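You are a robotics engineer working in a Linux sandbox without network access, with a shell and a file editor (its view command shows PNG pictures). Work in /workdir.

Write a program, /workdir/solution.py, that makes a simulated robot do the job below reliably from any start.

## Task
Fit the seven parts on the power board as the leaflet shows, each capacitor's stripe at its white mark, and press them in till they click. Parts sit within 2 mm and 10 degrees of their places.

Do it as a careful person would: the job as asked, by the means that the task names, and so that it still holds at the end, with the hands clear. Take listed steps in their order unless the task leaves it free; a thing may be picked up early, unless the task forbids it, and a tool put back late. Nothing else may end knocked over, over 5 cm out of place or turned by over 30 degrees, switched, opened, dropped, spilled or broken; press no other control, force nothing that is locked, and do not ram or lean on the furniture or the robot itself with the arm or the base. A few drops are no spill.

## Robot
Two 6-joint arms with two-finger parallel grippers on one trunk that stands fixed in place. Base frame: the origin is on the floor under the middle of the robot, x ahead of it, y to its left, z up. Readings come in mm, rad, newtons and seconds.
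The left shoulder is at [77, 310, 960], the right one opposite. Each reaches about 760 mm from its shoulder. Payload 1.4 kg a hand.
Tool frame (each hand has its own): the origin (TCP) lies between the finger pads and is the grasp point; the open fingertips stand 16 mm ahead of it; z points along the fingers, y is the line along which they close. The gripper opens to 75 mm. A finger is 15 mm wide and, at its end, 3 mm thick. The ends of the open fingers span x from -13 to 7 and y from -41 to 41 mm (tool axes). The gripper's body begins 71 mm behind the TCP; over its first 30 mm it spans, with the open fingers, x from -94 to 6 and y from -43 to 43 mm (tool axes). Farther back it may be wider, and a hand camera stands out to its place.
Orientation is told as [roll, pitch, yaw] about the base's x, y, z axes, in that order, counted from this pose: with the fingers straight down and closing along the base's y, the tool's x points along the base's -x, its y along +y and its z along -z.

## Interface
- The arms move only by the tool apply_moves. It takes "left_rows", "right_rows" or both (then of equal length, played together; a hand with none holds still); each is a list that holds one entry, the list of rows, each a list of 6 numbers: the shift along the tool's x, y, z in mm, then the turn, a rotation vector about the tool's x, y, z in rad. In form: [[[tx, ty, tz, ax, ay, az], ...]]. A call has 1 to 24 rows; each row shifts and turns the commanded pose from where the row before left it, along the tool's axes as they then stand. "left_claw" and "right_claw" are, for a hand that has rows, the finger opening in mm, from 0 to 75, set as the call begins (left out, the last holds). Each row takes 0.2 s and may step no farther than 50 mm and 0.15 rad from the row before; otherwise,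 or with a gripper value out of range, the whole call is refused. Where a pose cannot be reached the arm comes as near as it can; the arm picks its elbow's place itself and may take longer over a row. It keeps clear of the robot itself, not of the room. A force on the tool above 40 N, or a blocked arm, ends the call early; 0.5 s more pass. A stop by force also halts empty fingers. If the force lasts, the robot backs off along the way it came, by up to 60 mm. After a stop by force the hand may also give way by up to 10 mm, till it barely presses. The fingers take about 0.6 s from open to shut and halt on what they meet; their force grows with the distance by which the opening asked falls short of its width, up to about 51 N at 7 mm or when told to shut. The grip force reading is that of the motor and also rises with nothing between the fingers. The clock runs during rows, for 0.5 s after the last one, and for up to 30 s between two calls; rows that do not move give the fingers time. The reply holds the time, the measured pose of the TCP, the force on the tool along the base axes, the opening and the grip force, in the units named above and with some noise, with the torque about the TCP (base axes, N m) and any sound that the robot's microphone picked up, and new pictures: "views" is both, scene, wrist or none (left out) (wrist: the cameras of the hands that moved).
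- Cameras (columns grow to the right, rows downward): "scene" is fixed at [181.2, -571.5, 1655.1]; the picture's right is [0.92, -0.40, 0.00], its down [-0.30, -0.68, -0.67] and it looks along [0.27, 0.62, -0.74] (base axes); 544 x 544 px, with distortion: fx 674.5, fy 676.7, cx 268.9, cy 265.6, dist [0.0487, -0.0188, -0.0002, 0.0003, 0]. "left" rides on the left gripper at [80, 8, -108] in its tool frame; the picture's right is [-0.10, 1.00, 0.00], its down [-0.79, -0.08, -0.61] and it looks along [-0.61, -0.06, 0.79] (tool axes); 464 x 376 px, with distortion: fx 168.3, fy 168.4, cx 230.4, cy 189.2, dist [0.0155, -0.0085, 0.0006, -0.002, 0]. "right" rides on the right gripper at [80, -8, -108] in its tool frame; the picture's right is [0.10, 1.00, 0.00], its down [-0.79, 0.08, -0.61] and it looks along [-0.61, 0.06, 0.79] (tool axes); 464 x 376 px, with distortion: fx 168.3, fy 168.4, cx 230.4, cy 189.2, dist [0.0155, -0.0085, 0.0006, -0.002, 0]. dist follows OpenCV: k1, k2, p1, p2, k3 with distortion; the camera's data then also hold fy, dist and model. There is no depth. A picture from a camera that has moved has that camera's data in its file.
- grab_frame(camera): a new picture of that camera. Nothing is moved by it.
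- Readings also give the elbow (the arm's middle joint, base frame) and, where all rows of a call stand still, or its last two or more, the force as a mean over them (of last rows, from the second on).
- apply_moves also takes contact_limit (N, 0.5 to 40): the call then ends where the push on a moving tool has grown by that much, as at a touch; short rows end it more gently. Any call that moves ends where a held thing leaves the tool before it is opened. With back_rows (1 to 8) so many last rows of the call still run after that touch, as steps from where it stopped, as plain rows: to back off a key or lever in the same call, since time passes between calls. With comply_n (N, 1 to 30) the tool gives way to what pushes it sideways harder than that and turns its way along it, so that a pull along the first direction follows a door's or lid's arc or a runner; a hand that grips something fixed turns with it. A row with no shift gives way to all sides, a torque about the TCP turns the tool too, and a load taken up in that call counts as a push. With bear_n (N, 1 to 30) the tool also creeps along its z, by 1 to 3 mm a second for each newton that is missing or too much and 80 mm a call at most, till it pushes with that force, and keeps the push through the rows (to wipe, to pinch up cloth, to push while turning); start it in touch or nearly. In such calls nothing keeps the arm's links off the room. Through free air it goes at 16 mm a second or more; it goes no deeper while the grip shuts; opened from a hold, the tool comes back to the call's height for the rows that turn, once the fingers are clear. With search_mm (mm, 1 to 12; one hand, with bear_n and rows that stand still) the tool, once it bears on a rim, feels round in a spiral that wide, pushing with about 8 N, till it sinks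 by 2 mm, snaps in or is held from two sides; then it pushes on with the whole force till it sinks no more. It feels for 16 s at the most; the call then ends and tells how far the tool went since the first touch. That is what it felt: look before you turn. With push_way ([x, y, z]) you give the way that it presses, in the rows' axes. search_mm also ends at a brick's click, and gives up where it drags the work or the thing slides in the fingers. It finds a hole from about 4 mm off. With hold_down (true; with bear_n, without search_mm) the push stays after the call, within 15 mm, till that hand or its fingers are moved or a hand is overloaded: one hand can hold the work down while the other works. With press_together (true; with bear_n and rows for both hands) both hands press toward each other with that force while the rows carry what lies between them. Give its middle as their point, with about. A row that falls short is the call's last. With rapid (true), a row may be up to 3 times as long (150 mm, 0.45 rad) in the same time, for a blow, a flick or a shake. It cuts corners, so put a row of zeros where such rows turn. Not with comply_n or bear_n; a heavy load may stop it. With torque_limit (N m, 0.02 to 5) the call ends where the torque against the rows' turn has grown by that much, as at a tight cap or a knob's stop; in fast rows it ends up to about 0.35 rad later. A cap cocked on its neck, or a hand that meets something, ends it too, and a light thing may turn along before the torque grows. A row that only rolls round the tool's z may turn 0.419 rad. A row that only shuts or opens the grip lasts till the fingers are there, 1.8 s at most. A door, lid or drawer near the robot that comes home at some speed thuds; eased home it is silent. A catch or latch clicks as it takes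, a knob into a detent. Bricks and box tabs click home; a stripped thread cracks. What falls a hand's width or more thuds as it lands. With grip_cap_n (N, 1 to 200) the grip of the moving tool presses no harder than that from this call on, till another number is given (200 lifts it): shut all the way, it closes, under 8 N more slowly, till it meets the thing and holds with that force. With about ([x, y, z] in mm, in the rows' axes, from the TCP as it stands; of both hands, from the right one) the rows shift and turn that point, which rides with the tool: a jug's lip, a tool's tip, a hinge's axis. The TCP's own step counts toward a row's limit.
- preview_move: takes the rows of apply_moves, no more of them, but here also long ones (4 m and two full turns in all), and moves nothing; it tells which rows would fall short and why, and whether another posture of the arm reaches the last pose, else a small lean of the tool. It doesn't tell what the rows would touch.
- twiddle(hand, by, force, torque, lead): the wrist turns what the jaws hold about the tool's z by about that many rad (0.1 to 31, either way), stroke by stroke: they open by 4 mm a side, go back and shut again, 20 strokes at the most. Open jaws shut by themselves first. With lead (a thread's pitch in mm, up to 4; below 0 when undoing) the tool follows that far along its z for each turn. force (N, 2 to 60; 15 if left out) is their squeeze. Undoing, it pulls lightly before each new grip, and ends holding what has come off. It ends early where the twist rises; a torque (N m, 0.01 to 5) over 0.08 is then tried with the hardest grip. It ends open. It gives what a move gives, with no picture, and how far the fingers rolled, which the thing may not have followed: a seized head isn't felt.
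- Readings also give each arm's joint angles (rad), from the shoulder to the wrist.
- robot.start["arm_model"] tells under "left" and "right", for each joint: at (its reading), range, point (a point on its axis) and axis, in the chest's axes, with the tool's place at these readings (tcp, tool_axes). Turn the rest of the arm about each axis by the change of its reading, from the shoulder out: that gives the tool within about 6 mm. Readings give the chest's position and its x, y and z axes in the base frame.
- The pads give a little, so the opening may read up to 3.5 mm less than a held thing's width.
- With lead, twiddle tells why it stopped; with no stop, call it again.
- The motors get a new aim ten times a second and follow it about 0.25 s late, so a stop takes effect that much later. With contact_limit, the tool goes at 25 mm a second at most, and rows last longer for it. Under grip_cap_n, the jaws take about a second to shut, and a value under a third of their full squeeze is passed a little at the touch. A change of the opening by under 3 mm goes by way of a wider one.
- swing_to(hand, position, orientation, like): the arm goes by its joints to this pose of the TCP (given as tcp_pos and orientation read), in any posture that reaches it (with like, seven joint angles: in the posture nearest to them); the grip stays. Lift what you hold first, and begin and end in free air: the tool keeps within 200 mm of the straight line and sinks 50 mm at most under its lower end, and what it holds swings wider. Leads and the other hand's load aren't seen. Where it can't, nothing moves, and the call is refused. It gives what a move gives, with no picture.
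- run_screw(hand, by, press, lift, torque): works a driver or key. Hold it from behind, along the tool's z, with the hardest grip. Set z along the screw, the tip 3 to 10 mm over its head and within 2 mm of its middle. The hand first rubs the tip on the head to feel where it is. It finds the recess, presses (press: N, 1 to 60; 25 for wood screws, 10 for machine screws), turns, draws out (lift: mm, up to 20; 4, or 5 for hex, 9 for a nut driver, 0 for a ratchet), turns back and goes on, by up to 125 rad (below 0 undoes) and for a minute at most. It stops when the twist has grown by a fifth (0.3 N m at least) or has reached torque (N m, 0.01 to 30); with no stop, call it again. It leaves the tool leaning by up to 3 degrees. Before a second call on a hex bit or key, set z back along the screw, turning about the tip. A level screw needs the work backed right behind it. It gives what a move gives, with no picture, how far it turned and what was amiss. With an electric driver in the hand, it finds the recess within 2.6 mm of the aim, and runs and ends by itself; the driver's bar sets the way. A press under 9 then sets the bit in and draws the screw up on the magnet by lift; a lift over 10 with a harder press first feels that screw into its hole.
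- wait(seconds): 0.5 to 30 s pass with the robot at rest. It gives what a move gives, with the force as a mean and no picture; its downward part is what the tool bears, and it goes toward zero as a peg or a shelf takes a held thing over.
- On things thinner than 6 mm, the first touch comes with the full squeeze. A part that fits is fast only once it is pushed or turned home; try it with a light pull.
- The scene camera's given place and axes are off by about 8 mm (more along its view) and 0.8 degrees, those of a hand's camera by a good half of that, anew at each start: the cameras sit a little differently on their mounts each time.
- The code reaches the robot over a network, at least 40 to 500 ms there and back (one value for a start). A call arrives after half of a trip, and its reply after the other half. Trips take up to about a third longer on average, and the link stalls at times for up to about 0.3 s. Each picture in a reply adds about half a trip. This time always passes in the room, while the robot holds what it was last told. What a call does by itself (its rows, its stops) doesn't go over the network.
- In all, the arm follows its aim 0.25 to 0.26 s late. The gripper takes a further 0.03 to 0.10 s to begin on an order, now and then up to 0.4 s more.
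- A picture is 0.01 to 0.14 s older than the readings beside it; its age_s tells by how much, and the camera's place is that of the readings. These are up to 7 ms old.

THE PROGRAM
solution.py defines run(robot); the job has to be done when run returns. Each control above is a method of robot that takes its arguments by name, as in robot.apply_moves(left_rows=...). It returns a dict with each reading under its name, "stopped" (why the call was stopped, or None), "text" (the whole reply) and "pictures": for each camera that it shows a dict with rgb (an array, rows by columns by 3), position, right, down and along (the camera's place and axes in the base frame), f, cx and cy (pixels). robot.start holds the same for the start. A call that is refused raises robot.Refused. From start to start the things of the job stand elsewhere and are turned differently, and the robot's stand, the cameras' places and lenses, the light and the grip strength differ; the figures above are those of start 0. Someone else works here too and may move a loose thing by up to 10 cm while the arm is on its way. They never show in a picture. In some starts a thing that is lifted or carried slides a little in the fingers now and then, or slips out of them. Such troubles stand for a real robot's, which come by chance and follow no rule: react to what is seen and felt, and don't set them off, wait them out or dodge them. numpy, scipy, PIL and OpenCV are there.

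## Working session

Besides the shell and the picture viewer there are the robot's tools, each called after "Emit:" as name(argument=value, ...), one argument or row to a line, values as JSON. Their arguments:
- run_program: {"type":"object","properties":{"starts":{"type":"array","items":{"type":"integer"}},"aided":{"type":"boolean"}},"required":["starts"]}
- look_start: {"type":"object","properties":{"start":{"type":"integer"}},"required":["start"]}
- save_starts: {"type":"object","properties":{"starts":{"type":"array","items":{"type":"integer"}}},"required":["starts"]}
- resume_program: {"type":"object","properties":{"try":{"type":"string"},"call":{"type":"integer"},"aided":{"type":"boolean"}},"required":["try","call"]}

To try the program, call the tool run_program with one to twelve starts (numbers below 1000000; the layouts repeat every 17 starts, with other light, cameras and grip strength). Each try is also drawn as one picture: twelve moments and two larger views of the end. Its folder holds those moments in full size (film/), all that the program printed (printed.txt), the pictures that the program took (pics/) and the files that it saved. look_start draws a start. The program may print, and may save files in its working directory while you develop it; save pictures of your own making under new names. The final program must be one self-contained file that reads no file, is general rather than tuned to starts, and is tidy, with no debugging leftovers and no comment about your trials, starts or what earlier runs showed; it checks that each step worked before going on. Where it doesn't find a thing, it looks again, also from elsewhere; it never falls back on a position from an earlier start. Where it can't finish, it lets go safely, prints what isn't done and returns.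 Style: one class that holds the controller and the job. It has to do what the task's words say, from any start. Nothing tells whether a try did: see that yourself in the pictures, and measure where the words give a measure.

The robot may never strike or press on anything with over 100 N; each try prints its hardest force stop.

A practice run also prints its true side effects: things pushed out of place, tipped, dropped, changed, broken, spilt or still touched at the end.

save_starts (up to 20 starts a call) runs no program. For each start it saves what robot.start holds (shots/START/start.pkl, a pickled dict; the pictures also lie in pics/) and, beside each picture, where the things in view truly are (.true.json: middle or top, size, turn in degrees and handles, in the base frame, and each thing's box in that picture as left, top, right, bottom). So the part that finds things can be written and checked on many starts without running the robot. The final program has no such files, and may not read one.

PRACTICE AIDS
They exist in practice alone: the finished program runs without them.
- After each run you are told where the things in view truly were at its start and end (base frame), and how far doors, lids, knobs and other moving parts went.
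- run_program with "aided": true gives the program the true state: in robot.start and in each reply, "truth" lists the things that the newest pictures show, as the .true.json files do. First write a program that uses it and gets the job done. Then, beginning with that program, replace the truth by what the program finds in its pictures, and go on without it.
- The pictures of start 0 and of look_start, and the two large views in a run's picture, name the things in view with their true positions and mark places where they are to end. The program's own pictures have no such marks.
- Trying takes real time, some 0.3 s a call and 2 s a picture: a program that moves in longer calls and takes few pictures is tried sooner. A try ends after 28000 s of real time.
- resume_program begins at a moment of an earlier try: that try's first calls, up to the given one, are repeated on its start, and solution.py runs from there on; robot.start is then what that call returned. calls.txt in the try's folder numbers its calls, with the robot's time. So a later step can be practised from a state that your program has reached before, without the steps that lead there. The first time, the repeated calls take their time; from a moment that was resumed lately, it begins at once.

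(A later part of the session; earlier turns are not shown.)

```bash
cd /workdir; cat src/50_rig.py
```

```text
class Mishap(Exception):
    """A step that didn't work."""


class Moved(Mishap):
    """A part isn't where it was seen."""


class BoardFitter:
    """The arms' controller and the job."""

    def __init__(self, robot):
        self.robot = robot
        self.reply = robot.start
        self.lens = {name: make_lens(picture) for name, picture in robot.start["pictures"].items()}
        self.command = {hand: self.read_pose(hand) for hand in SIDE}
        self.mount = {hand: inv(self.command[hand]) @ camera_pose(robot.start["pictures"][hand]) for hand in SIDE}
        self.joints = {hand: self.read_joints(hand) for hand in SIDE}
        self.slack = {hand: np.zeros(6) for hand in SIDE}
        self.unknowns = {hand: USUAL.copy() for hand in SIDE}
        self.claw = {hand: 75.0 for hand in SIDE}
        self.trail = {hand: [] for hand in SIDE}
        self.board = None
        self.sightings = []
        self.heard = []
        self.prepare_job()

    # ------------------------------------------------------------ readings

    def read_pose(self, hand):
        rotation = Rotation.from_euler("xyz", self.reply[hand + "_orientation"]).as_matrix()
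        return pose(rotation @ DOWN, self.reply[hand + "_tcp_pos"])

    def read_joints(self, hand):
        q, side = np.delete(self.reply[hand + "_joint angles"], 2), SIDE[hand]
        q = np.array([-side * q[0], q[1], q[2], q[3], side * (q[4] - math.pi / 2), side * q[5]])
        finer = inverse(hand, self.read_pose(hand), -0.2)
        return finer if finer is not None and abs(finer - q).max() < 0.01 else q

    def force(self, hand):
        return np.array(self.reply[hand + "_ft_force"])

    def opening(self, hand):
        return self.reply[hand + "_grip_width"]

    def tool(self, hand):
        """Where the tool truly is."""
        return true_pose(hand, self.unknowns[hand], self.joints[hand], self.slack[hand])

    def joints_for(self, hand, target, margin=0.02):
        """The motor angles that truly bring the tool to target; None if it is out of reach."""
        q = inverse(hand, inv(base_error(hand, self.unknowns[hand])) @ target, -0.1)
        if q is None:
            return None
        q = q - joint_error(hand, self.unknowns[hand], q, self.slack[hand])
        return q if leeway(q) >= margin else None

    def rough_joints(self, hand, targets):
        return solve(hand, inv(base_error(hand, self.unknowns[hand])) @ targets) - self.unknowns[hand][:6]

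    def absorb(self, reply, ways=()):
        """Takes in a reply, and follows the play in the joints along the ways that they were told to go."""
        self.reply = reply
        self.heard += re.findall("snap|click|pop", " ".join(re.findall("heard.*", reply["text"].lower())))
        if "heard" in reply["text"]: self.log("~~", re.findall("heard.*", reply["text"]))  #DBG
        for hand in SIDE:
            motor, passed = self.joints[hand], []
            for q in dict(ways).get(hand, [])[:-1]:
                motor = np.clip(motor, q - DEAD_BAND, q + DEAD_BAND)
                passed.append(motor)
            for q in passed + [self.read_joints(hand)]:
                self.slack[hand] = np.clip(self.slack[hand] + (q - self.joints[hand]) / PLAY, -1, 1)
                self.joints[hand] = q

    # ------------------------------------------------------------ motion

    def drive(self, ways, rest=1, claws=(), views=None, **options):
        """Sends the hands through lists of commanded joint angles. Tells whether they went all the way."""
        self.claw.update(claws)
        length = max(len(way) for way in ways.values()) + rest
        frames = {}
        for hand, way in ways.items():
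            frames[hand] = [self.command[hand]]
            for q in way:
                frames[hand] += line(frames[hand][-1], forward(hand, q), 49.0, 0.149)
            length = max(length, len(frames[hand]) - 1 + rest)
        for way in frames.values():
            way += [way[-1]] * (length + 1 - len(way))
        for first in range(0, length, 24):
            order, told = dict(options), {}
            for hand, way in frames.items():
                part = way[first:first + 25]
                order[hand + "_rows"] = [[twist_of(inv(a) @ b).tolist() for a, b in zip(part, part[1:])]]
                order[hand + "_claw"] = float(self.claw[hand])
                told[hand] = [q for q in (inverse(hand, frame, -0.2) for frame in part[1:]) if q is not None]
            if views and first + 24 >= length:
                order["views"] = views
            reply = self.robot.apply_moves(**order)
            self.absorb(reply, () if reply["stopped"] else told)
            for hand, way in frames.items():
                part = way[first:first + 25]
                self.command[hand] = self.stopped_at(hand, part) if reply["stopped"] else part[-1]
            short = "out of reach" in reply["text"]
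            if short or reply["stopped"]: self.log("!! drive", extra(self))  #DBG
            if short:
                for hand in frames:
                    self.let_rest(hand)
            self.check_loads()
            if short or reply["stopped"]:
                return False
        return True

    def check_loads(self):
        for hand, held in self.held.items():
            if held and self.opening(hand) < held.width - 6:
                self.held[hand], held.part.last_seen = None, self.tool(hand)[:3, 3]
                raise Mishap(f"the {held.part.kind.name} slipped out of the {hand} hand")

    def let_rest(self, hand):
        """Makes the measured pose the commanded one, so that the arm stops pressing."""
        self.command[hand] = self.read_pose(hand)
        try:
            self.absorb(self.robot.swing_to(hand=hand, position=self.reply[hand + "_tcp_pos"],
                                            orientation=self.reply[hand + "_orientation"],
                                            like=self.reply[hand + "_joint angles"]))
        except self.robot.Refused as refusal:
            print(f"The {hand} arm can't be eased: {refusal}")

    def stopped_at(self, hand, frames):
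        """The commanded pose after a stop: on the way of the rows, as far along as the tool got."""
        if "is now the measured one" in self.reply["text"]:
            return self.read_pose(hand)
        way = frames[:1] + [step for a, b in zip(frames, frames[1:]) for step in line(a, b, 0.5, 0.005)]
        reached = inv(self.read_pose(hand))
        return min(way, key=lambda frame: norm(twist_of(reached @ frame) * (1, 1, 1, 50, 50, 50)))

    def against_friction(self, hand, way, lead=0.0):
        """Commands for a way of motor angles: each joint is led by as much as its friction holds it back."""
        commands, last = [], self.joints[hand]
        for q in way:
            commands.append(np.clip(q + DEAD_BAND * np.clip((q - last) / 0.002, -1, 1) + lead, LOWEST, HIGHEST))
            last = q
        return commands

    def joints_near(self, hand, frame):
        """Motor angles for a tool pose, or for one a little nearer to the shoulder if it is too far."""
        inward = unit((ROOT[hand] - frame[:3, 3]) * (1, 1, 0))
        for back in range(0, 60, 2):
            q = self.joints_for(hand, pose(None, back * inward) @ frame, -0.1)
            if q is not None and q[2] > 0.45:
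                return np.clip(q, LOWEST + 0.01, HIGHEST - 0.01)
        raise Mishap(f"the {hand} hand can't reach its aim")

    def straight(self, hand, target, step=9.0, **options):
        """Takes the tool straight to target, or as near to it as the arm reaches."""
        way = [self.joints_near(hand, frame) for frame in line(self.tool(hand), target, step, 0.1)]
        if not self.drive({hand: self.against_friction(hand, way)}, **options):
            raise Mishap(f"the {hand} hand was stopped")

    def lift(self, hand, **options):
        self.straight(hand, shift(z=HOVER) @ self.tool(hand), **options)

    def withdraw(self, hand, **options):
        self.straight(hand, self.tool(hand) @ shift(z=-STAND_OFF), **options)

    def approach(self, hand, target, back, lead=0.0, tries=3):
        """Brings the tool to target from the place that lies by back from it. Gives the lead that this takes.

        The joints stick and slip alike each time, so a miss is made up for by backing off and coming again."""
        for _ in range(tries):
            start, end = (self.joints_near(hand, frame) for frame in (pose(None, back) @ target, target))
            way = joint_line(hand, self.joints[hand], start, 12.0, 0.1) + list(np.linspace(start, end, 4)[1:])
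            if not self.drive({hand: self.against_friction(hand, way, lead)}):
                raise Mishap(f"the {hand} hand was stopped")
            miss = end - self.joints[hand]
            self.log("  approach", hand, deg6(twist_of(inv(target) @ self.tool(hand))), np.rint(miss * 1e3), self.force(hand))  #DBG
            lead = lead + np.clip(miss, -0.01, 0.01)
            if norm(self.tool(hand)[:3, 3] - target[:3, 3]) < 1.2:
                break
        return lead

    def pushing(self, hand, q, point, force):
        """The command with which the arm, standing at q, presses with this force at a point."""
        return q + jacobian(hand, q, point)[:3].T @ force / STIFFNESS

    def set_claw(self, hand, width, rest=3, **options):
        self.drive({hand: []}, rest, {hand: width}, **options)

    # ------------------------------------------------------------ pictures and calibration

    def view(self, hand, picture):
        rgb = picture["rgb"]
        self.white[hand] = white_of(rgb, self.white[hand])
        return Record(hand=hand, rgb=rgb, lens=self.lens[hand], q=self.joints[hand], slack=self.slack[hand],
                      opening=self.opening(hand), on_board=None, white=self.white[hand], offset=np.zeros(3),
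                      other=inv(self.tool(hand)) @ self.tool(OTHER[hand]), other_opening=self.opening(OTHER[hand]))

    def look(self, hand):
        picture = self.reply.get("pictures", {}).pop(hand, None)
        if picture is None:
            picture = self.robot.grab_frame(camera=hand)["pictures"][hand]
        return self.view(hand, picture)

    def eye(self, hand):
        """The camera's true pose on the tool."""
        return self.mount[hand] @ twist(self.unknowns[hand][24:])

    def camera(self, view):
        """The camera's pose as the calibrated arm tells it."""
        return true_pose(view.hand, self.unknowns[view.hand], view.q, view.slack) @ self.eye(view.hand)

    def match_print(self, view, search=0, hidden=None):
        """Finds the board's print in a view. Gives the camera's pose over it, with its spread; None if it isn't seen."""
        red = view.rgb[:, :, 0].astype(np.float32) / 255
        dark = (view.rgb[:, :, 1] < max(75, 0.26 * view.white[1])).astype(np.uint8)
        dark = cv2.dilate(cv2.morphologyEx(dark, cv2.MORPH_OPEN, np.ones((5, 5))), np.ones((7, 7))) > 0
        camera = inv(self.board) @ self.camera(view)
        if search:
            spans = np.arange(-(search // 15), search // 15 + 1)
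            camera = search_print(view.lens, camera, red, search, spans * 3 * DEG, np.clip(spans[::2], -1, 1) * 10)
        found = align_print(view.lens, camera, red, dark if hidden is None else dark | hidden,
                            (4, 2, 1.2, 0.7) if search else (2.5, 1.2, 0.7))
        self.log("sight", view.hand, found and (found[2], twist_of(inv(self.camera(view)) @ self.board @ found[0])))  #DBG
        if found is None or found[2] < 0.6:
            return None
        return Record(hand=view.hand, q=view.q, slack=view.slack, on_board=found[0], spread=found[1])

    def sight_board(self, view, search=0, hidden=None):
        """Tells whether a view shows the board's print, and calibrates the arms by it."""
        seen = self.match_print(view, search, hidden)
        if seen:
            view.on_board = seen.on_board
            self.sightings.append(seen)
            self.calibrate()
        return bool(seen)

    def calibrate(self):
        """Fits both arms' unknowns and the board's place to all sightings of the board and the fingers."""
        for _ in range(2):
            normal, pull = np.diag(np.r_[1e-4, 1e-4, 1.0, 1 / SPREAD ** 2, 1 / SPREAD ** 2]), np.zeros(63)
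            slot = {"left": np.s_[3:33], "right": np.s_[33:]}
            for hand in SIDE:
                pull[slot[hand]] = (USUAL - self.unknowns[hand]) / SPREAD ** 2
            for seen in self.sightings:
                hand, camera = seen.hand, self.camera(seen)
                local = np.kron(np.eye(2), camera[:3, :3].T)

                def about(centre):
                    return local @ np.block([[np.eye(3), skew(centre - camera[:3, 3])], [np.zeros((3, 3)), np.eye(3)]])

                by_joint = local @ jacobian(hand, seen.q, camera[:3, 3])
                slopes = np.zeros((6, 63))
                slopes[:, :3] = -about(self.board[:3, 3])[:, (0, 1, 5)]
                slopes[:, slot[hand]] = np.c_[by_joint, by_joint * gravity_torque(hand, seen.q),
                                              by_joint * seen.slack, about(ROOT[hand]), np.eye(6)]
                noise = by_joint * (7e-4, 4e-4, 6e-4, 1e-3, 1e-3, 1e-3)
                weight = inv(seen.spread + noise @ noise.T + np.diag([0.02] * 3 + [1e-7] * 3))
                miss = twist_of(inv(camera) @ self.board @ seen.on_board)
                if len(self.sightings) > 8:
                    weight /= max(1.0, miss @ weight @ miss / 30)
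                normal += slopes.T @ weight @ slopes
                pull += slopes.T @ weight @ miss
            step = np.linalg.solve(normal, pull)
            self.board = pose(rot_z(step[2]) @ self.board[:3, :3], self.board[:3, 3] + (step[0], step[1], 0))
            for hand in SIDE:
                self.unknowns[hand] = self.unknowns[hand] + step[slot[hand]]
```

```bash
cd /workdir; cat src/65_survey.py
```

```text
    # ------------------------------------------------------------ the survey of the table

    def own_hand(self, view, rays, grow=2.5, turned=np.eye(4)):
        """Depth at which rays of a view meet its own hand."""
        eye = self.eye(view.hand) @ turned
        palm = slab("black", (-100, FLAT_X + grow), (-70, 70), (-100, PALM_Z + grow))
        return np.minimum(finger_depth(rays, eye, view.opening, grow), cast([palm], rays, eye)[0])

    def fixture_depth(self, camera, rays, names):
        """Depth at which a camera's rays meet one of these fixtures."""
        depth = np.full(rays.shape[:2], np.inf, np.float32)
        for box in (self.fixtures[name] for name in names if name in self.fixtures):
            solid = slab("black", *np.c_[-box.half - 1.5, box.half + 1.5])
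            depth = np.minimum(depth, cast([solid], rays, box.back @ camera)[0])
        return depth

    def shows_fixtures(self, camera, rays, names):
        return self.fixture_depth(camera, rays, names) < np.inf

    def shows_blocks(self, camera, rays):
        """Tells for a camera's rays whether they meet a block or come close to it, and whether they do so at its side."""
        hits = np.zeros((3,) + rays.shape[:2], bool)
        for box in (self.fixtures[name] for name in BLOCKS if name in self.fixtures):
            for hit, grow in zip(hits, ((-6, 6), (-2, 2), ((2, -2), (2, -2), (15.9, 0)))):
                hit |= cast([slab("pink", *np.c_[-box.half, box.half] + grow)], rays, box.back @ camera)[1] >= 0
        return hits[0], hits[1] & ~hits[2]

    def hidden_in(self, view, fixtures=(), loads=()):
        """The pixels of a view that show its own hand, these fixtures or these parts (each a kind and its pose)."""
        rays, camera = view.lens.rays[::2, ::2], self.camera(view)
        hidden = (self.own_hand(view, rays) < np.inf) | self.shows_fixtures(camera, rays, fixtures)
        for kind, frame in loads:
            hidden |= cast(grown(kind, 2.0), rays, inv(frame) @ camera)[1] >= 0
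        return cv2.resize(hidden.astype(np.uint8), view.lens.size, interpolation=cv2.INTER_NEAREST) > 0

    def seated(self):
        return [(part.kind, part.pose) for part in self.parts if part.seated]

    def bare_table(self, view):
        share = bare_share(smoothed(view), *self.shows_blocks(self.camera(view), view.lens.rays), 255 / view.white)
        return cv2.morphologyEx(np.float32(share), cv2.MORPH_CLOSE, np.ones((3, 3)))

    def map_holder(self, views):
        """Keeps a picture of the empty board in its holder."""
        maps = [from_above(view.lens, view.on_board, np.dstack([balanced(view), ~self.hidden_in(view)]), HOLDER_X, HOLDER_Y, 0)
                for view in views if view.on_board is not None]
        maps = np.ma.masked_array(maps, np.repeat(np.array(maps)[..., 3:] < 0.99, 4, -1))
        self.empty_holder = np.float32(np.ma.median(maps, 0).filled(0.2)[..., :3] @ OPPONENT.T)

    def holder_ground(self, image, camera, rays):
        """What an image would show of the empty board and holder, in the light that it shows them in."""
        u, v, _ = on_plane(rays, inv(self.board) @ camera)
        ground = cv2.remap(self.empty_holder, u - HOLDER_X[0].item(), v - HOLDER_Y[0].item(), cv2.INTER_LINEAR,
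                           borderMode=cv2.BORDER_REPLICATE)
        return np.float32(ground + spread_over(image - ground, misfit(image - ground) < 0.7, 4))

    def odd_on_holder(self, view):
        image, camera = smoothed(view) @ OPPONENT.T, self.camera(view)
        odd = ramp(misfit(image - self.holder_ground(image, camera, view.lens.rays)), 0.3, 1.0)
        return np.where(self.hidden_in(view, (), self.seated()), 0.3, odd * self.shows_fixtures(camera, view.lens.rays, HOLDER))

    def over_holder(self, points, margin=0.0):
        box = self.fixtures["holder"]
        return box_distance(carry(box.back, points)[..., :2], box.half[:2]) < margin

    def table_maps(self, views, share, heights, hidden_by=()):
        """For each height and view, a map of what share tells for the view's pixels; nan where it isn't seen."""
        maps = []
        for view in views:
            image = np.dstack([share(view), ~self.hidden_in(view, hidden_by)]).astype(np.float32)
            seen = [from_above(view.lens, self.camera(view), image, MAP_X, MAP_Y, height) for height in heights]
            maps.append([np.where(level[..., 1] > 0.99, level[..., 0], np.nan).astype(np.float16) for level in seen])
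        return np.array(maps).swapaxes(0, 1)

    def camera_at(self, hand, place, yaw, pitch, roll=0.0):
        """Motor angles that bring the camera to a place, with the tool turned by these degrees."""
        rotation = tool_pose(place, yaw * DEG, pitch * DEG, roll * DEG)[:3, :3]
        return self.joints_for(hand, pose(rotation, place - rotation @ self.eye(hand)[:3, 3]))

    def look_from(self, hand, q, views):
        self.travel(hand, q, views="wrist")
        views.append(self.look(hand))

    def find_board(self):
        """Looks for the board with both hands, from several places if need be. Gives the views that show it."""
        for back, aside, yaw in ((280, 140, 15), (250, 200, 40), (250, 230, -10)):
            ways = {hand: joint_line(hand, self.joints[hand], self.camera_at(hand, (back, aside * side, 1040), -yaw * side, 18))
                    for hand, side in SIDE.items()}
            self.drive({hand: self.against_friction(hand, way) for hand, way in ways.items()}, 2, views="wrist")
            views = [self.look(hand) for hand in SIDE]
            for view in views:
                green = mean_seen(self.table_maps([view], board_share, [BOARD_Z])[0]) * (MAP_X < 660) * (abs(MAP_Y) < 260)[:, None]
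                for _ in range(3 if not self.sightings else 1):
                    if not self.sightings:
                        spot = best_box(green.astype(np.float32), 130, 85, [0.0])[1][:3, 3]
                        self.board = pose(rot_z(-90 * DEG), (spot[0], spot[1], BOARD_Z))
                        green[norm(map_points() - spot, axis=2) < 70] = 0
                    if self.sight_board(view, 30 if not self.sightings else 60):
                        break
            if self.sightings:
                return views
        raise Mishap("the board isn't to be seen")

    def find_leaflet(self, views):
        """Marks the room that the leaflet takes up: it leans back from the edge where its paper meets the table."""
        paper, teal = (mean_seen(self.table_maps(views, share, [TABLE_Z], HOLDER)[0]) for share in (paper_share, teal_share))
        evidence = (paper - np.minimum(4 * teal, 1)) * (MAP_X > self.board[0, 3])
        score, edge = best_box(evidence, 420, 16, np.arange(-30, 31, 1.5) * DEG, (24, 0, 16))
        self.log("leaflet", score, edge[:3, 3], turn_of(edge)[2] / DEG)  #DBG
        if score > 0.4:
            self.fixtures["leaflet"] = fixture(edge @ shift(-10) @ pose(rot_y(23 * DEG)) @ shift(80, 0, 150), (80, 214, 155))

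    def calibrate_arms(self, views):
        """Shows the board to each hand in postures that differ as much as they can."""
        for hand in SIDE:
            self.park(OTHER[hand])
            aims = [aimed_camera(self.board[:3, 3], *way) for way in itertools.product(
                (150, 210), (30, 45, 60), range(-100, 101, 20), (22, 32), [0], (-35, 0, 35))]
            options = [(q, aim) for aim in aims for q in [self.joints_to_see(hand, aim, 0.12)] if q is not None]
            tried = [self.joints[hand]]
            while options and len(tried) < 14:
                known = sum(seen.hand == hand for seen in self.sightings)
                if known >= 9:
                    break
                if known < 2:
                    options.sort(key=lambda option: -norm(option[0] - tried[-1]))
                else:
                    options.sort(key=lambda option: norm((option[0] - tried) * (2, 1, 1, 1, 1, 1), axis=1).min()
                                 - 0.35 * abs(option[0] - tried[-1]).max())
                q = self.joints_to_see(hand, options.pop()[1])
                if q is not None and self.gap(hand, q) > (25 if known < 4 else 12) and self.route(hand, q):
                    tried.append(q)
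                    if self.attempt(self.look_from, hand, q, views):
                        self.sight_board(views[-1], 30 if known < 4 else 15)
                        self.mark_holder()
            if sum(seen.hand == hand for seen in self.sightings) < 4:
                raise Mishap(f"the {hand} hand's camera doesn't make out the board")

    def mark_holder(self):
        self.fixtures["holder"] = fixture(self.board @ shift(z=-15), (84, 59, 15))
        self.fixtures["tabs"] = fixture(self.board @ shift(z=-27), (108, 13, 3))

    def find_block(self, hand, views):
        """Marks the parts block on a hand's side of the board."""
        pink, teal = (mean_seen(self.table_maps(views, share, [BLOCK_Z], HOLDER)[0]) for share in (pink_share, teal_share))
        evidence = np.minimum(2 * pink, 1) - np.minimum(3 * teal, 1)
        evidence[(MAP_Y - self.board[1, 3]) * SIDE[hand] < -10] = 0
        yaw = turn_of(best_box(evidence, 200, 56, np.arange(-180, 0, 8) * DEG)[1])[2]
        score, frame = best_box(evidence, 200, 56, yaw + np.arange(-5, 6) * DEG, (6, 6, 6))
        self.log("block", hand, score, frame[:3, 3], turn_of(frame)[2] / DEG)  #DBG
        self.fixtures.pop(hand + " block", None)
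        if score > 0.5:
            self.fixtures[hand + " block"] = fixture(frame @ shift(z=8), (28, 100, 8))

    def find_spots(self, views):
        """Places where something lies that isn't known yet, the likeliest first."""
        ground = map_points()
        away = {name: box_distance(carry(box.back, ground)[..., :2], box.half[:2]) for name, box in self.fixtures.items()}
        off_block = np.min([away[name] for name in BLOCKS if name in away] + [np.full(ground.shape[:2], 300.0)], 0)
        weights = np.array([norm(ground - self.camera(view)[:3, 3], axis=2) ** -4 for view in views], np.float32)
        levels = []
        for maps in self.table_maps(views, self.bare_table, [TABLE_Z + 6, BLOCK_Z + 5], BACKDROPS):
            seen = np.isfinite(maps) * weights
            taken = 1 - np.nansum(maps * seen, 0) / (seen.sum(0) + 1e-30)
            levels.append(np.where(seen.sum(0) > 1.15 * seen.max(0), taken, np.nan))
        taken = np.fmax(np.where(off_block > 0, levels[0], np.nan), levels[1])
        open_table = np.pad((taken < 0.3).astype(np.uint8), 30)
        open_table = cv2.morphologyEx(open_table, cv2.MORPH_CLOSE, np.ones((41, 41)))[30:-30, 30:-30]
        self.open_table |= open_table > 0
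        taken = ramp(np.nan_to_num(taken), 0.5, 0.9) * cv2.erode(open_table, np.ones((7, 7)), borderValue=0)
        taken *= np.min([away[name] for name in SURROUNDINGS], 0) > 10
        for part in self.parts:
            if part.pose is not None:
                middle = carry(part.pose, part.kind.middle)
                taken[part_distance(part.kind, carry(inv(part.pose), map_points(middle[2]))) < 6] = 0
        taken = blur(taken.astype(np.float32), 2.2) * np.interp(off_block, (70, 200), (1, 0.6))
        self.taken = taken  #DBG
        return [np.r_[ground[cell][:2], BLOCK_Z + 8 if off_block[cell] < 5 else TABLE_Z + 12] for cell in peaks(taken, 12)]

    def spots_on_holder(self, views):
        """Places on the board and its holder that look otherwise than they did at first, the likeliest first."""
        ground = map_points(BOARD_Z + 8)
        odd = mean_seen(self.table_maps(views, self.odd_on_holder, [BOARD_Z + 8])[0]) * self.over_holder(ground)
        for kind, frame in self.seated():
            odd[part_distance(kind, carry(inv(frame), ground)) < 3] = 0
        self.odd = odd  #DBG
        return [ground[cell] for cell in peaks(blur(odd, 2.2), 4)]

    def survey(self):
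        views = [self.view(hand, self.robot.start["pictures"][hand]) for hand in SIDE]
        first = self.find_board()
        self.mark_holder()
        self.find_leaflet([view for view in first if view.on_board is not None])
        views += first
        with self.keeping_high():
            self.calibrate_arms(views)
        self.find_leaflet(views)
        self.map_holder(views)

    @contextlib.contextmanager
    def keeping_high(self):
        """Keeps the hands above any part that isn't found yet."""
        self.fixtures.update(zip(UNSEEN, (fixture(shift(480, 0, TABLE_Z), (330, 650, 42)), fixture(self.board, (84, 59, 30)))))
        try:
            yield
        finally:
            for name in UNSEEN:
                del self.fixtures[name]

    def table_shot(self, view, centre, radius, step, skip=None):
        """A shot of a place on the table or on the holder, with what would be seen there if it were bare as its ground."""
        shot, on_holder = make_shot(view, pose(None, view.offset) @ self.camera(view), centre, radius, step), self.over_holder(centre)
        shot.usable &= self.own_hand(view, shot.rays, turned=shot.turned) == np.inf
        backdrop = self.shows_fixtures(shot.camera, shot.rays, BACKDROPS)
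        holder = self.shows_fixtures(shot.camera, shot.rays, ["holder"] * bool(on_holder))
        shot.usable &= holder | ~backdrop
        if centre[2] < BLOCK_Z:
            shot.usable &= self.fixture_depth(shot.camera, shot.rays, BLOCKS) > shot.f * shot.step - 3
        for part in self.parts_near(centre, skip):
            shot.cover = np.minimum(shot.cover, cast(grown(part.kind, 1.5), shot.rays, inv(part.pose) @ shot.camera)[0])
        bare = bare_share(blur(shot.rgb, 0.6), *self.shows_blocks(shot.camera, shot.rays), shot.ceiling) > 0.5
        bare = cv2.distanceTransform(bare.astype(np.uint8), cv2.DIST_L2, 3) > max(1.9 / shot.step, 2)
        bare = cv2.dilate(bare.astype(np.uint8), np.ones((3, 3))) > 0
        shot.ground = ground_of(shot, bare & shot.usable & ~backdrop & (shot.cover == np.inf))
        if on_holder:
            shot.ground[holder] = self.holder_ground(shot.image, shot.camera, shot.rays)[holder]
        return shot

    def in_plain_sight(self, place, eye):
        """Tells whether the fixtures and the known parts leave a place to be seen from the point eye."""
        way = unit(eye - place)
        before = place - 5 * UP + way * np.arange(12, 90, 4)[:, None]
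        behind = place - way * np.linspace(0, (place[2] - TABLE_Z) / max(way[2], 0.2), 5)[:, None]
        backdrops = ["leaflet"] if self.over_holder(place) else BACKDROPS
        gaps = [box_distance(carry(box.back, np.vstack([before, behind]) if name in backdrops else before), box.half) - 3
                for name, box in self.fixtures.items() if name not in UNSEEN]
        gaps += [part_distance(part.kind, carry(inv(part.pose), before)) for part in self.parts_near(place)
                 if norm(carry(part.pose, part.kind.middle) - place) > 12]
        return np.hstack(gaps).min() > 0

    def views_of(self, place, views, count):
        """The views that show a place best, from different sides, each with its direction and distance.

        A view counts as farther off if something is in its way or if the ground glares in it."""
        options = []
        for view in views:
            camera = self.camera(view)
            pixel, local = project(view.lens, camera, place)[0], (place - camera[:3, 3]) @ camera[:3, :3]
            if (in_picture(view.lens, pixel, 15)
                    and self.own_hand(view, np.float32(local[:2] / local[2]).reshape(1, 1, 2), 9)[0, 0] == np.inf):
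                glare = (cv2.getRectSubPix(view.rgb, (41, 41), pixel).max(2) > 245).mean()
                distance = norm(local) * (1 + 2 * glare) * (1 if self.in_plain_sight(place, camera[:3, 3]) else 2.5)
                options.append((view, unit(camera[:3, 3] - place), distance))
        chosen = []
        while options and len(chosen) < count:
            options.sort(key=lambda option: -option[2] * (1 + 1.5 * max([option[1] @ way for _, way, _ in chosen] + [0]) ** 4))
            chosen.append(options.pop())
        return chosen

    def shots_about(self, fits, views, step):
        """Shots that take in all of these guesses at what lies in one place."""
        middles = np.array([carry(fit.pose, fit.kind.middle) for fit in fits])
        radius = max(norm(middle - middles.mean(0)) + fit.kind.radius for middle, fit in zip(middles, fits)) + 2
        return [self.table_shot(view, middles.mean(0), radius, step) for view in views]

    def fit_kinds(self, place, views, kinds, reach, thorough):
        """Fits parts of these kinds to what lies within reach of a place. Gives the fits, the best first."""
        floors = np.array((BOARD_Z - PIN_LENGTH, BOARD_Z, BOARD_Z + 7) if self.over_holder(place)
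                          else (TABLE_Z, BLOCK_Z - PIN_LENGTH, BLOCK_Z))
        shots = [self.table_shot(view, place, reach + 26, SCAN_STEP) for view in views]
        guesses = [guess for kind in kinds if views for guess in lying_guesses(kind, shots, place, reach, floors, thorough)]
        if not guesses:
            return []
        if not thorough:
            guesses = with_rivals(guesses, 8, 0.4)
        coarse = self.shots_about(guesses, views, 1.3)
        fits = with_rivals(polished(guesses, coarse, 0.15, 3), 3, 0.75)
        fine = self.shots_about(fits, views, 0.65)
        self.shots = fine  #DBG
        fits = polished(fits, fine, 0.03, 1.2)
        twins = [Record(kind=fits[0].kind, pose=fits[0].pose @ twin) for twin in fits[0].kind.twins]
        fits += polished(distinct(polished(twins, coarse, 0.15, 3), 2), fine, 0.03, 1.2)
        return distinct([fit for fit in fits if floors[0] - 8 < carry(fit.pose, fit.kind.points)[:, 2].min() < floors[2] + 8], 8)

    def in_line_with(self, fit, view):
        """A copy of a view whose camera is shifted so that it agrees with a fit."""
        view = Record(**vars(view))
        for reach in (7, 2):
            shot = self.table_shot(view, carry(fit.pose, fit.kind.middle), fit.kind.radius + reach + 3, 1.0)
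            shot.slip = 2.5
            view.offset = view.offset - lined_up(fit.kind, fit.pose, shot, reach)
        return view

    def identify(self, place, views, kinds):
        """Finds what lies near a place. Gives the fits, the best first, and the views that they are made to.

        Far from the board the cameras' places are less well known: a poor fit serves to line the views up for a better one."""
        options = self.views_of(place, views, 4)
        views = [view for k, (view, _, distance) in enumerate(options) if k < 2 or distance < 420]
        fits = self.fit_kinds(place, views, kinds, 12.0, False)
        if fits and 0.2 < fits[0].miss < 0.7 and fits[0].cost < -0.3 * fits[0].area:
            lined = [self.in_line_with(fits[0], view) for view in views]
            kinds = {fit.kind.name: fit.kind for fit in fits if fit.cost < 0.7 * fits[0].cost}.values()
            better = self.fit_kinds(carry(fits[0].pose, fits[0].kind.middle), lined, kinds, 6.0, True)
            self.log("  again", [(fit.kind.name, int(fit.cost), round(fit.miss, 2)) for fit in fits[:1] + better[:1]], np.round([view.offset for view in lined]).tolist())  #DBG
            if better and better[0].cost < fits[0].cost:
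                return better, lined
        return fits, views

    def name_spots(self, places, views, least_gain=1.6):
        """Finds out which of the missing parts the views show at these places, the plainest cases first."""
        spots = [Record(place=place, fits=[], neighbours=None) for place in places]
        for (gain, rivalry), spot in itertools.product(((3.5, 0.85), (least_gain, 1.0)), spots):
            missing = self.missing()
            kinds = {part.kind.name: part.kind for part in missing}
            gaps = np.array([part_distance(part.kind, carry(inv(part.pose), spot.place)) for part in self.parts_near(spot.place)])
            if not missing or (gaps < 7).any():
                continue
            if spot.neighbours != (gaps < 45).sum() or any(fit.kind.name not in kinds for fit in spot.fits[:1]):
                spot.neighbours = (gaps < 45).sum()
                spot.fits, spot.views = self.identify(spot.place, views, kinds.values())
                self.log("spot", spot.place, [(fit.kind.name, int(fit.cost), round(fit.miss, 2), int(fit.area)) for fit in spot.fits])  #DBG
            if spot.fits and convincing(spot.fits, gain, rivalry):
                part = next(part for part in missing if part.kind is spot.fits[0].kind)
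                part.pose, part.views = weigh(part, spot.fits).pose, spot.views
                part.fits, part.shots = spot.fits, self.shots  #DBG
                self.log("NAMED", part.kind.name, self.versus(part.kind, part.pose), [int(way.cost) for way in part.ways])  #DBG

    def missing(self):
        return [part for part in self.parts if part.pose is None and not self.holder(part)]

    def holder(self, part):
        return next((hand for hand, held in self.held.items() if held and held.part is part), None)

    def hand_for(self, place):
        return "left" if place[1] > self.board[1, 3] / 2 else "right"

    def look_at(self, hand, places, views, distances=(100, 120, 145, 170), spread=80 * DEG):
        """Takes pictures till each place is seen from within these distances and from sides that far apart."""
        for place in places:
            for _ in range(3):
                sides = [unit(way[:2]) for _, way, distance in self.views_of(place, views, 6) if distance < distances[-1] + 10]
                if any(a @ b < math.cos(spread) for a in sides for b in sides):
                    break

                def cost(eye, whim=self.chance.normal(0, 0.2, 3)):
                    return (norm(eye - place) / 70 + max([abs(unit((eye - place)[:2]) @ side + 0.5) for side in sides] + [0])
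                            + 2 * (not self.in_plain_sight(place, eye)) + whim @ unit(eye - place))

                q = self.viewpoint(hand, place, cost, distances, (40, 52, 64))
                if q is None or any(view.hand == hand and abs(view.q - q).max() < 0.1 for view in views):
                    break
                self.attempt(self.look_from, hand, q, views)

    def look_at_spots(self, hand, views, count=3):
        spots = [place for place in (self.find_spots(views) if views else ()) if self.hand_for(place) == hand]
        if spots:
            self.park(OTHER[hand])
        self.look_at(hand, sorted(spots[:count], key=lambda place: place[0]), views)

    def look_over(self, hand, views):
        """Looks at a hand's side of the table: from above for the block, then closely at what lies there."""
        self.park(OTHER[hand])
        first = len(views)
        self.look_at(hand, [np.array([450, self.board[1, 3] + 210 * SIDE[hand], BLOCK_Z])], views, (240, 290), 50 * DEG)
        if len(views) > first:
            self.find_block(hand, views[first:])
            self.look_at_spots(hand, views, 6)
            self.find_block(hand, views[first:])

    def look_around(self, hand, views):
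        """Looks closely at all of a hand's side of the table."""
        self.park(OTHER[hand])
        places = [(330, 90), (330, 290), (450, 330), (580, 290), (580, 90), (450, 180)]
        self.look_at(hand, [np.array([x, self.board[1, 3] / 2 + y * SIDE[hand], BLOCK_Z]) for x, y in places],
                     views, (150, 200), 50 * DEG)
        self.look_at_spots(hand, views, 5)

    def find_parts(self, hands):
        """Looks ever more widely for the parts that are missing, first on these hands' sides."""
        views = []
        with self.keeping_high():
            for look, least_gain in ((self.look_over, 1.6), (self.look_at_spots, 1.2), (self.look_around, 0.5)):
                known = len(views)
                for hand in hands if self.missing() else ():
                    look(hand, views)
                if len(views) > known:
                    self.name_spots(self.find_spots(views), views, least_gain)

    def search_near(self, hand, place):
        """Looks for the missing parts on the table near a place."""
        views = []
        self.park(OTHER[hand])
        with self.keeping_high():
            self.look_at(hand, [place], views)
            self.look_at_spots(hand, views, 1)
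        if views:
            self.name_spots([place, *self.find_spots(views)], views)

    def search_holder(self, hand, place):
        """Looks for the missing parts on the board and its holder, and then on the table round these."""
        views, middle = [], self.board[:3, 3] + 8 * UP
        with self.keeping_high():
            for looking in (hand, OTHER[hand]):
                self.park(OTHER[looking])
                own = []
                self.look_at(looking, [middle + (0, 25 * SIDE[looking], 0)], own, (120, 145, 170), 50 * DEG)
                views += own
            spots = self.spots_on_holder(views) if views else []
            for spot in spots[:1]:
                self.look_at(self.hand_for(spot), [spot], views, (100, 120))
        if views:
            self.name_spots(spots + [np.r_[place[:2], middle[2]]] * bool(self.over_holder(place)), views)
        for spot in self.find_spots(views)[:2] if views else ():
            if self.missing():
                self.search_near(self.hand_for(spot), spot)

    def find_again(self, part):
        """Looks for a part that isn't in its place: where it was seen last, then on that side, then everywhere."""
        place, part.last_seen = part.last_seen, None
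        if place is None:
            part.searches += 1
            self.forget(list(SIDE))
            place = self.board[:3, 3]
        hand = self.hand_for(place)
        if part.pose is None and not self.over_holder(place):
            self.search_near(hand, np.r_[place[:2], np.clip(place[2], TABLE_Z + 12, BLOCK_Z + 8)])
        if part.pose is None and self.over_holder(place, 90):
            self.search_holder(hand, place)
        if part.pose is None and not part.searches:
            self.find_parts([hand])
        if part.pose is None:
            raise Mishap(f"the {part.kind.name} isn't to be seen")

    def forget(self, hands):
        """Forgets the loose parts on these hands' sides, where something has been moved, and finds them anew."""
        for part in self.parts:
            if part.pose is not None and not part.seated and self.hand_for(part.pose[:3, 3]) in hands:
                part.pose = None
        self.find_parts(hands)
```

```bash
cd /workdir; cat src/60_plan.py src/68_choose.py
```

```text
    # ------------------------------------------------------------ keeping clear

    def stance(self, hand, q=None, opening=None, load=None):
        """The room that an arm takes up, with the part that it holds (load: the part and its pose in the hand)."""
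        q = self.joints[hand] if q is None else q
        opening = round(self.claw_width(hand) if opening is None else opening)
        tool = true_pose(hand, self.unknowns[hand], q, self.slack[hand])
        load = self.held[hand] if load is None else load
        balls, radii = arm_balls(hand, q)
        return Record(hand=hand, tool=tool, back=inv(tool), opening=opening, balls=balls, radii=radii,
                      points=carry(tool, hand_points(hand, opening)),
                      load=carry(tool @ load.grip, load.part.kind.points) if load else np.zeros((0, 3)))

    def claw_width(self, hand):
        return self.opening(hand) if self.held[hand] else self.claw[hand]

    def fixed_gap(self, points):
        """Distance of points from the table and the fixtures."""
        return np.min([points[..., 2] - TABLE_Z] + [box_distance(points @ box.back[:3, :3].T + box.back[:3, 3], box.half)
                                                    for box in self.fixtures.values()], 0)

    def parts_near(self, places, skip=None):
        return [part for part in self.parts if part.pose is not None and part is not skip
                and norm(part.pose[:3, 3] - places, axis=-1).min() < 200]

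    def hand_gaps(self, hand, tools, opening, skip=None, body_margin=0.0):
        """Distance of a hand, in each of a stack of poses, from all that lies and stands about."""
        body = carry(tools, body_points(hand, opening))
        gaps = [self.fixed_gap(carry(tools, finger_points(opening))), self.fixed_gap(body) - body_margin,
                body[..., 0] - TRUNK_X]
        for part in self.parts_near(tools[:, :3, 3], skip):
            local = carry(inv(tools) @ part.pose, part.kind.points)
            gaps += [finger_distance(local, opening), body_distance(local, hand, opening) - body_margin]
        return np.hstack(gaps).min(1)

    def room_gap(self, stance):
        """Distance of an arm and its load from all that lies and stands about."""
        gaps = [self.hand_gaps(stance.hand, stance.tool[None], stance.opening), self.fixed_gap(stance.balls) - stance.radii]
        if len(stance.load):
            gaps += [self.fixed_gap(stance.load)] + [part_distance(part.kind, carry(inv(part.pose), stance.load))
                                                     for part in self.parts_near(stance.tool[:3, 3])]
        return np.hstack(gaps).min()

    @staticmethod
    def arms_gap(a, b, hands=True):
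        """Distance between the two arms; that between their hands may be left out."""
        gap = (norm(a.balls[:, None] - b.balls, axis=2) - a.radii[:, None] - b.radii).min()
        for one, two in ((a, b), (b, a)):
            points = np.vstack([one.points, one.load]) if hands else one.points[:0]
            radii = np.r_[np.zeros(len(points)), one.radii]
            local = carry(two.back, np.vstack([points, one.balls]))
            near = norm(local - (-20, 0, -80), axis=1) < 260
            if near.any():
                gap = min(gap, (hand_distance(local[near], two.hand, two.opening) - radii[near]).min())
        return gap

    def gap(self, hand, q, other=None):
        stance = self.stance(hand, q)
        return min(self.room_gap(stance), self.arms_gap(stance, other or self.stance(OTHER[hand])))

    def route(self, hand, goal, margin=22.0):
        """A way of motor angles to goal that keeps clear of everything; None if none is found."""
        other, start = self.stance(OTHER[hand]), self.joints[hand]
        ends = [(forward(hand, q)[:3, 3], min(self.gap(hand, q, other), 25.0) - 3) for q in (start, goal)]

        def clear(a, b):
            for q in joint_line(hand, a, b, 20.0, 0.12):
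                place = forward(hand, q)[:3, 3]
                if self.gap(hand, q, other) < min([margin] + [gap + 0.15 * norm(place - end) for end, gap in ends]):
                    return False
            return True

        def eased(q, height, back):
            frame = forward(hand, q)
            return inverse(hand, shift(z=height) @ frame @ shift(z=-back), 0.03)

        def ways():
            yield []
            for height, back in ((40, 20), (0, 70), (100, 30)):
                first, last = eased(start, height, back), eased(goal, height, back)
                for via in ([first], [last], [first, last], [first, self.rest_joints[hand], last]):
                    yield [q for q in via if q is not None]
            yield self.trail[hand]
            yield self.trail[hand] + [self.rest_joints[hand]]
            chance = np.random.default_rng(0)
            for _ in range(60):
                middle = start + (goal - start) * chance.uniform(0.2, 0.8) + chance.normal(0, 0.35, 6) - (0, 0.2, 0, 0, 0, 0)
                yield [np.clip(middle, LOWEST + 0.05, HIGHEST - 0.05)]

        for via in ways():
            stops = [start] + via + [goal]
            if all(clear(a, b) for a, b in zip(stops, stops[1:])):
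                return [q for a, b in zip(stops, stops[1:]) for q in joint_line(hand, a, b, 36.0, 0.12)]
        return None

    def follow(self, hand, goal, way, rest, **options):
        start, way = self.joints[hand], way or self.route(hand, goal, 11.0)
        if way is None or not self.drive({hand: self.against_friction(hand, way)}, rest, **options):
            self.shunned[hand].append(goal)
            raise Mishap(f"the {hand} arm has no clear way")
        self.trail[hand] = way[-2::-1] + [start]

    def travel(self, hand, goal, rest=2, **options):
        """Takes an arm to the motor angles goal by a clear way; the other arm makes way if its hand is empty."""
        idle = not self.held[OTHER[hand]]
        crowded = idle and self.arms_gap(self.stance(hand, goal), self.stance(OTHER[hand])) < 70
        way = None if crowded else self.route(hand, goal)
        if way is None and idle:
            self.park(OTHER[hand])
            way = self.route(hand, goal)
        self.follow(hand, goal, way, rest, **options)

    def park(self, hand):
        goal = self.rest_joints[hand]
        if abs(self.joints[hand] - goal).max() > 0.1:
            self.follow(hand, goal, self.route(hand, goal), 0)

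    # ------------------------------------------------------------ choosing where to look from

    def sight_gap(self, start, end, stances, reach):
        """How near hands come to the line of sight, from the camera to within reach of its end."""
        length = norm(end - start)
        points = start + unit(end - start) * np.arange(30, max(length - reach, 31), 4)[:, None]
        return min(hand_distance(carry(s.back, points), s.hand, s.opening).min() for s in stances)

    def joints_to_see(self, hand, aim, margin=0.06):
        """Motor angles that bring the camera to the place of aim, with the tool along its axes."""
        return self.joints_for(hand, aim @ pose(None, -self.eye(hand)[:3, 3]), margin)

    def viewpoint(self, hand, target, cost, distances, elevations, reach=10.0, margin=15.0):
        """Motor angles for a free view of target. cost rates the camera's place; None if there is no view."""
        other, options = self.stance(OTHER[hand]), []
        turns = np.array(list(itertools.product((22, 34, 12), (0, -25, 25), (0, -45, 45, -90, 90))))
        penalties = abs(turns - (22, 0, 0)) @ (1 / 100, 1 / 150, 1 / 400)
        ahead = inv(aimed_camera(np.zeros(3), 0, 0, 0, 37.6, 0, 0))
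        turns = np.array([ahead @ aimed_camera(np.zeros(3), 0, 0, 0, *angles) for angles in turns])
        for way in itertools.product(distances, elevations, range(-150, 151, 15)):
            aim = aimed_camera(target, *way, 37.6, 0, 0)
            rating = cost(aim[:3, 3])
            if rating is not None and self.sight_gap(aim[:3, 3], target, [other], reach) > 2:
                tools = aim @ turns @ pose(None, -self.eye(hand)[:3, 3])
                q = self.rough_joints(hand, tools)
                totals = rating + penalties + 0.08 * abs(q - self.joints[hand]).max(1)
                usable = (leeway(q) > 0.05) & (tools[:, 2, 3] > TABLE_Z + TIP_Z + margin)
                options += zip(totals[usable], tools[usable])
        options.sort(key=lambda option: option[0])
        opening, shut_off = round(self.claw_width(hand)), list(self.shunned[hand])
        for first in range(0, len(options), 100):
            tools = np.array([tool for _, tool in options[first:first + 100]])
            fingers = carry(other.back @ tools, finger_points(opening)[::3])
            tools = tools[hand_distance(fingers, other.hand, other.opening).min(1) > margin]
            for tool in tools[self.hand_gaps(hand, tools, opening) > margin] if len(tools) else ():
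                q = self.joints_for(hand, tool)
                stance = None if q is None else self.stance(hand, q)
                if (stance and self.arms_gap(stance, other) > margin and self.room_gap(stance) > margin
                        and self.sight_gap((tool @ self.eye(hand))[:3, 3], target, [stance], 0) > 6
                        and len(shut_off) < len(self.shunned[hand]) + 4 and all(abs(q - old).max() > 0.3 for old in shut_off)):
                    if self.route(hand, q):
                        return q
                    shut_off.append(q)
        return None

    # ------------------------------------------------------------ choosing grasps

    def posture_costs(self, hand, tools, far):
        """Rates a stack of tool poses that are reached from the poses far; inf where the arm can't take them."""
        q, before = self.rough_joints(hand, tools), self.rough_joints(hand, far)
        margin, elbow = np.minimum(leeway(q), leeway(before)), np.minimum(q, before)[:, 2]
        costs = 0.05 / np.maximum(margin, 0.01) + 0.1 / np.maximum(elbow - 0.3, 0.01)
        for failed in self.shunned[hand]:
            costs += 3 * np.exp(-((q - failed) ** 2).sum(1) / 0.2)
        return np.where((margin > 0.065) & (elbow > 0.5), costs, np.inf)

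    def grasp_costs(self, hand, frame, grasps, room, back, skip=None):
        """Rates grasps on a part at frame, with the fingers open by room; inf where they can't be taken.

        The tool must also be able to stand back by that shift, or along its own axis if back is a number."""
        tools = frame @ grasps["tool"]
        lean = np.arccos(np.clip(-tools[:, 2, 2], -1, 1))
        costs = self.posture_costs(hand, tools, tools @ shift(z=-back) if np.isscalar(back) else pose(None, back) @ tools)
        tips = carry(tools, np.array([(FLAT_X, 0, TIP_Z), (FINGER_BACK[-1], 0, TIP_Z)]))
        costs[(lean > 57 * DEG) | (self.fixed_gap(tips).min(1) < -0.3)] = np.inf
        costs += (lean / (45 * DEG)) ** 2 + 40 / grasps["area"]
        tested, gaps = self.some_of(costs, 2500), np.full(len(grasps), -1.0)
        for width in np.unique(grasps["width"][tested]):
            some = tested[grasps["width"][tested] == width]
            gaps[some] = self.hand_gaps(hand, tools[some], round(width + room), skip, BODY_MARGIN)
        return costs + np.where(gaps > -0.3, 3 / np.maximum(gaps, 1.2) + 3 * np.maximum(1.2 - gaps, 0), np.inf)

    def pick_options(self, part, hand, frame):
        """The grasps by which a hand can pick a part up from this pose, and their costs."""
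        kind, up = part.kind, frame[2, :3]
        if kind.round and abs(up[2]) < 0.9:
            grasps = spun(self.grasps[kind.name], [math.atan2(up[0], -up[1])])
        else:
            grasps = self.all_grasps(kind)
        upward = up @ grasps["tool"][:, :3, :3]
        some = (upward[:, 2] < -0.5) & (abs(upward[:, 1]) < 0.65)
        costs = self.grasp_costs(hand, frame, grasps[some], APPROACH_ROOM, STAND_OFF, part) + (upward[some, 1] / 0.3) ** 2
        return grasps[some][costs < np.inf], costs[costs < np.inf]

    def seats(self, part):
        """The poses, in the board's frame, in which a part sits right."""
        return [shift(*part.place) @ pose(rot_z(spin)) for spin in (0, math.pi)[:1 + part.kind.half_turn]]

    def seat_costs(self, part, hand, grasps):
        """Rates grasps for setting a part into the board, for each of its seats."""
        kind, tools = part.kind, grasps["tool"]
        offset = (grasps["centre"] - kind.tips.mean(0)) * (1, 1, 0)
        lever = norm(np.cross(offset, tools[:, :3, 1]), axis=1)
        extra = (lever / 4) ** 2 + kind.round * (1 + tools[:, 1, 0]) * 0.6
        return np.array([self.grasp_costs(hand, self.board @ seat, grasps, RELEASE_ROOM, HOVER * UP, part) + extra
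                         for seat in self.seats(part)])

    def some_of(self, costs, count, spread=1.5):
        """Numbers of some of the options that can be taken; the cheaper are the likelier."""
        chosen = np.argsort(costs - spread * self.chance.gumbel(size=len(costs)))[:count]
        return chosen[costs[chosen] < np.inf]

    def all_grasps(self, kind):
        grasps = self.grasps[kind.name]
        return spun(grasps, np.arange(0, 180, 22.5) * DEG) if kind.round else grasps

    def seat_options(self, part, hand, count):
        """Some of the grasps by which a hand can set a part into the board, and their costs."""
        grasps = self.all_grasps(part.kind)
        grasps = grasps[grasps["tool"][:, 2, 2] < -0.5]
        costs = self.seat_costs(part, hand, grasps).min(0)
        some = self.some_of(costs, count)
        return grasps[some], costs[some]

    def passing_costs(self, hand, give, takes):
        return passing_costs(hand, give, takes, self.eye(OTHER[hand])[:3, 3])

    def aloft_costs(self, hand, tools):
        """Rates tool poses for work in the air: low over the table, so that a part that drops doesn't go far."""
        corners = carry(tools, np.vstack([hand_boxes(hand, 0)[0], (0, 0, TIP_Z), -WRIST_TO_TCP]))
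        spare = np.minimum(corners[..., 2] - BOARD_Z - 45, corners[..., 0] - TRUNK_X - 15) - (45, 35, 15, 20, 5, 45)
        costs = self.posture_costs(hand, tools, tools @ shift(z=-STAND_OFF)) + (tools[:, 2, 3] - BOARD_Z - 60) / 150
        return np.where(spare.min(1) > 0, costs, np.inf)

    def aloft_poses(self, hand):
        """Tool poses between the robot and the board, turned every way, with their costs."""
        costs = self.aloft_costs(hand, self.aloft)
        return self.aloft[costs < np.inf], costs[costs < np.inf]

    def meeting(self, hand, poses, across, opening):
        """The best of a hand's poses for meeting the other hand, which is to stand at across from it."""
        tools, costs = poses
        costs = costs + self.aloft_costs(OTHER[hand], tools @ across)
        for k in np.argsort(costs)[:8]:
            aims = [(hand, tools[k])] + [(OTHER[hand], tools[k] @ across @ shift(z=-back)) for back in (0, STAND_OFF)]
            joints = [self.joints_for(*aim) for aim in aims]
            if costs[k] == np.inf or any(q is None for q in joints):
                continue
            giver, *takers = (self.stance(arm, q, opening) for (arm, _), q in zip(aims, joints))
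            if (min(self.room_gap(stance) for stance in (giver, *takers)) > 20
                    and min(self.arms_gap(giver, taker, hands=False) for taker in takers) > 30):
                return Record(cost=costs[k], joints=joints[0])
        return None

    def best_pass(self, part, hand, gives, costs, passes):
        """The cheapest plan to pass a part on from one of the grasps gives and into the board; None if there is none."""
        some_gives = self.some_of(costs, 120 if passes == 1 else 20)
        gives, costs, count = gives[some_gives], costs[some_gives], min(PAIRS // len(some_gives), 3000)
        if passes == 1:
            takes, later = self.seat_options(part, OTHER[hand], count)
        else:
            takes = self.chance.choice(self.all_grasps(part.kind), count)
            later = 40 / takes["area"]
        totals = costs[:, None] + [self.passing_costs(hand, give, takes) for give in gives] + later + passes * PASSING
        if passes == 2:
            some, (ends, last) = self.some_of(totals.min(0), 120, 0.5), self.seat_options(part, hand, 200)
            onward = [np.min(last + self.passing_costs(OTHER[hand], take, ends), initial=np.inf) for take in takes[some]]
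            takes, totals = takes[some], totals[:, some] + onward
        poses, plans, tried = self.aloft_poses(hand), [], []
        for flat in np.argsort(totals, None)[:600]:
            number, take, cost = flat // len(takes), takes[flat % len(takes)], totals.flat[flat]
            if cost == np.inf or len(tried) > 60 or any(plan.cost < cost + 1.5 for plan in plans):
                break
            across = inv(gives[number]["tool"]) @ take["tool"]
            if all(norm(across[:3, :3] - old) > 0.3 for old in tried):
                tried.append(across[:3, :3])
                meeting = self.meeting(hand, poses, across, take["width"] + APPROACH_ROOM)
                if meeting:
                    plans.append(Record(cost=cost + meeting.cost, hand=hand, number=some_gives[number], take=take,
                                        joints=meeting.joints, seat=None))
        return min(plans, key=lambda plan: plan.cost, default=None)

    def plan(self, part, options, may_lay_down):
        """The cheapest way of a part into the board; options tells for each hand the grasps it may begin with.

        The plan names the hand, the grasp's number and what comes next: the seat, the other hand's grasp, or
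        neither, if the part is first to be laid down where it is easier to get at."""
        options, plans = {hand: some for hand, some in options.items() if len(some[0])}, []
        for hand, (grasps, costs) in options.items():
            totals = costs + self.seat_costs(part, hand, grasps)
            seat, number = np.unravel_index(totals.argmin(), totals.shape)
            plans.append(Record(cost=totals.min(), hand=hand, number=number, take=None, seat=self.seats(part)[seat]))
            if may_lay_down:
                plans.append(Record(cost=costs.min() + LAYING_DOWN + 4 * part.laid_down, hand=hand,
                                    number=costs.argmin(), take=None, seat=None))
        for passes in (1, 2):
            for hand, (grasps, costs) in sorted(options.items(), key=lambda option: option[1][1].min()):
                if all(plan.cost > costs.min() + 2 + passes * (PASSING + 3) for plan in plans):
                    plans += filter(None, [self.best_pass(part, hand, grasps, costs, passes)])
        return min((plan for plan in plans if plan.cost < np.inf), key=lambda plan: plan.cost, default=None)

    def laying_options(self, hand, on_pins=False):
        """Poses on the free table in which a hand can lay down what it holds, and their costs."""
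        held = self.held[hand]
        kind, grasp = held.part.kind, grasp_of(held.part.kind, held.grip)
        ground = map_points(TABLE_Z + 40)[::12, ::12]
        spare = cv2.distanceTransform(self.open_table.astype(np.uint8), cv2.DIST_L2, 3)[::12, ::12] * MAP_STEP
        for box in self.fixtures.values():
            spare = np.minimum(spare, box_distance(carry(box.back, ground), box.half + (0, 0, 40)))
        for part in self.parts_near(ground):
            spare = np.minimum(spare, norm(ground - part.pose[:3, 3], axis=2) - 25)
        free = (spare > 30) & (abs(ground[..., 0] - 390) < 130) & (abs(ground[..., 1]) < 420)
        places, roomy = ground[free], 40 / spare[free]
        ways = np.cross(UP, held.grip[1, :3]) * np.array([[1], [-1]]) if kind.round else kind.rests[1:]
        frames, costs = [], []
        for way, yaw, drop in itertools.product([*ways] + [UP] * on_pins, range(0, 360, 30), (1, 5, 12)):
            rotation = rot_z(yaw * DEG) @ turn_between(unit(way), UP)
            origin = -rotation @ kind.middle * (1, 1, 0) + (drop - 40 - (kind.points @ rotation[2]).min()) * UP
            for k in self.some_of(roomy, 8):
                frames.append(pose(rotation, places[k] + origin))
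                costs.append(roomy[k] + 0.4 * drop + 2 * (angle_between(way, held.upward) > 20 * DEG))
        if not frames:
            raise Mishap("there is no free place on the table")
        frames = np.array(frames)
        return frames, costs + self.grasp_costs(hand, frames, np.tile(grasp, len(frames)), RELEASE_ROOM, HOVER * UP)

    def best_laying(self, hand):
        """The pose in which to lay a part down so that it is easiest to get into the board from there."""
        part = self.held[hand].part
        frames, costs = self.laying_options(hand)
        some, options, origins = self.some_of(costs, 16, 0.6), {}, {}
        if not len(some):
            raise Mishap(f"the {hand} hand can't lay the {part.kind.name} down")
        for picker in SIDE:
            picks = [self.pick_options(part, picker, frames[k]) for k in some]
            origins[picker] = np.repeat(some, [len(grasps) for grasps, _ in picks])
            options[picker] = np.hstack([grasps for grasps, _ in picks]), np.hstack([c for _, c in picks]) + costs[origins[picker]]
        plan = self.plan(part, options, False)
        return frames[origins[plan.hand][plan.number] if plan else costs.argmin()]
```

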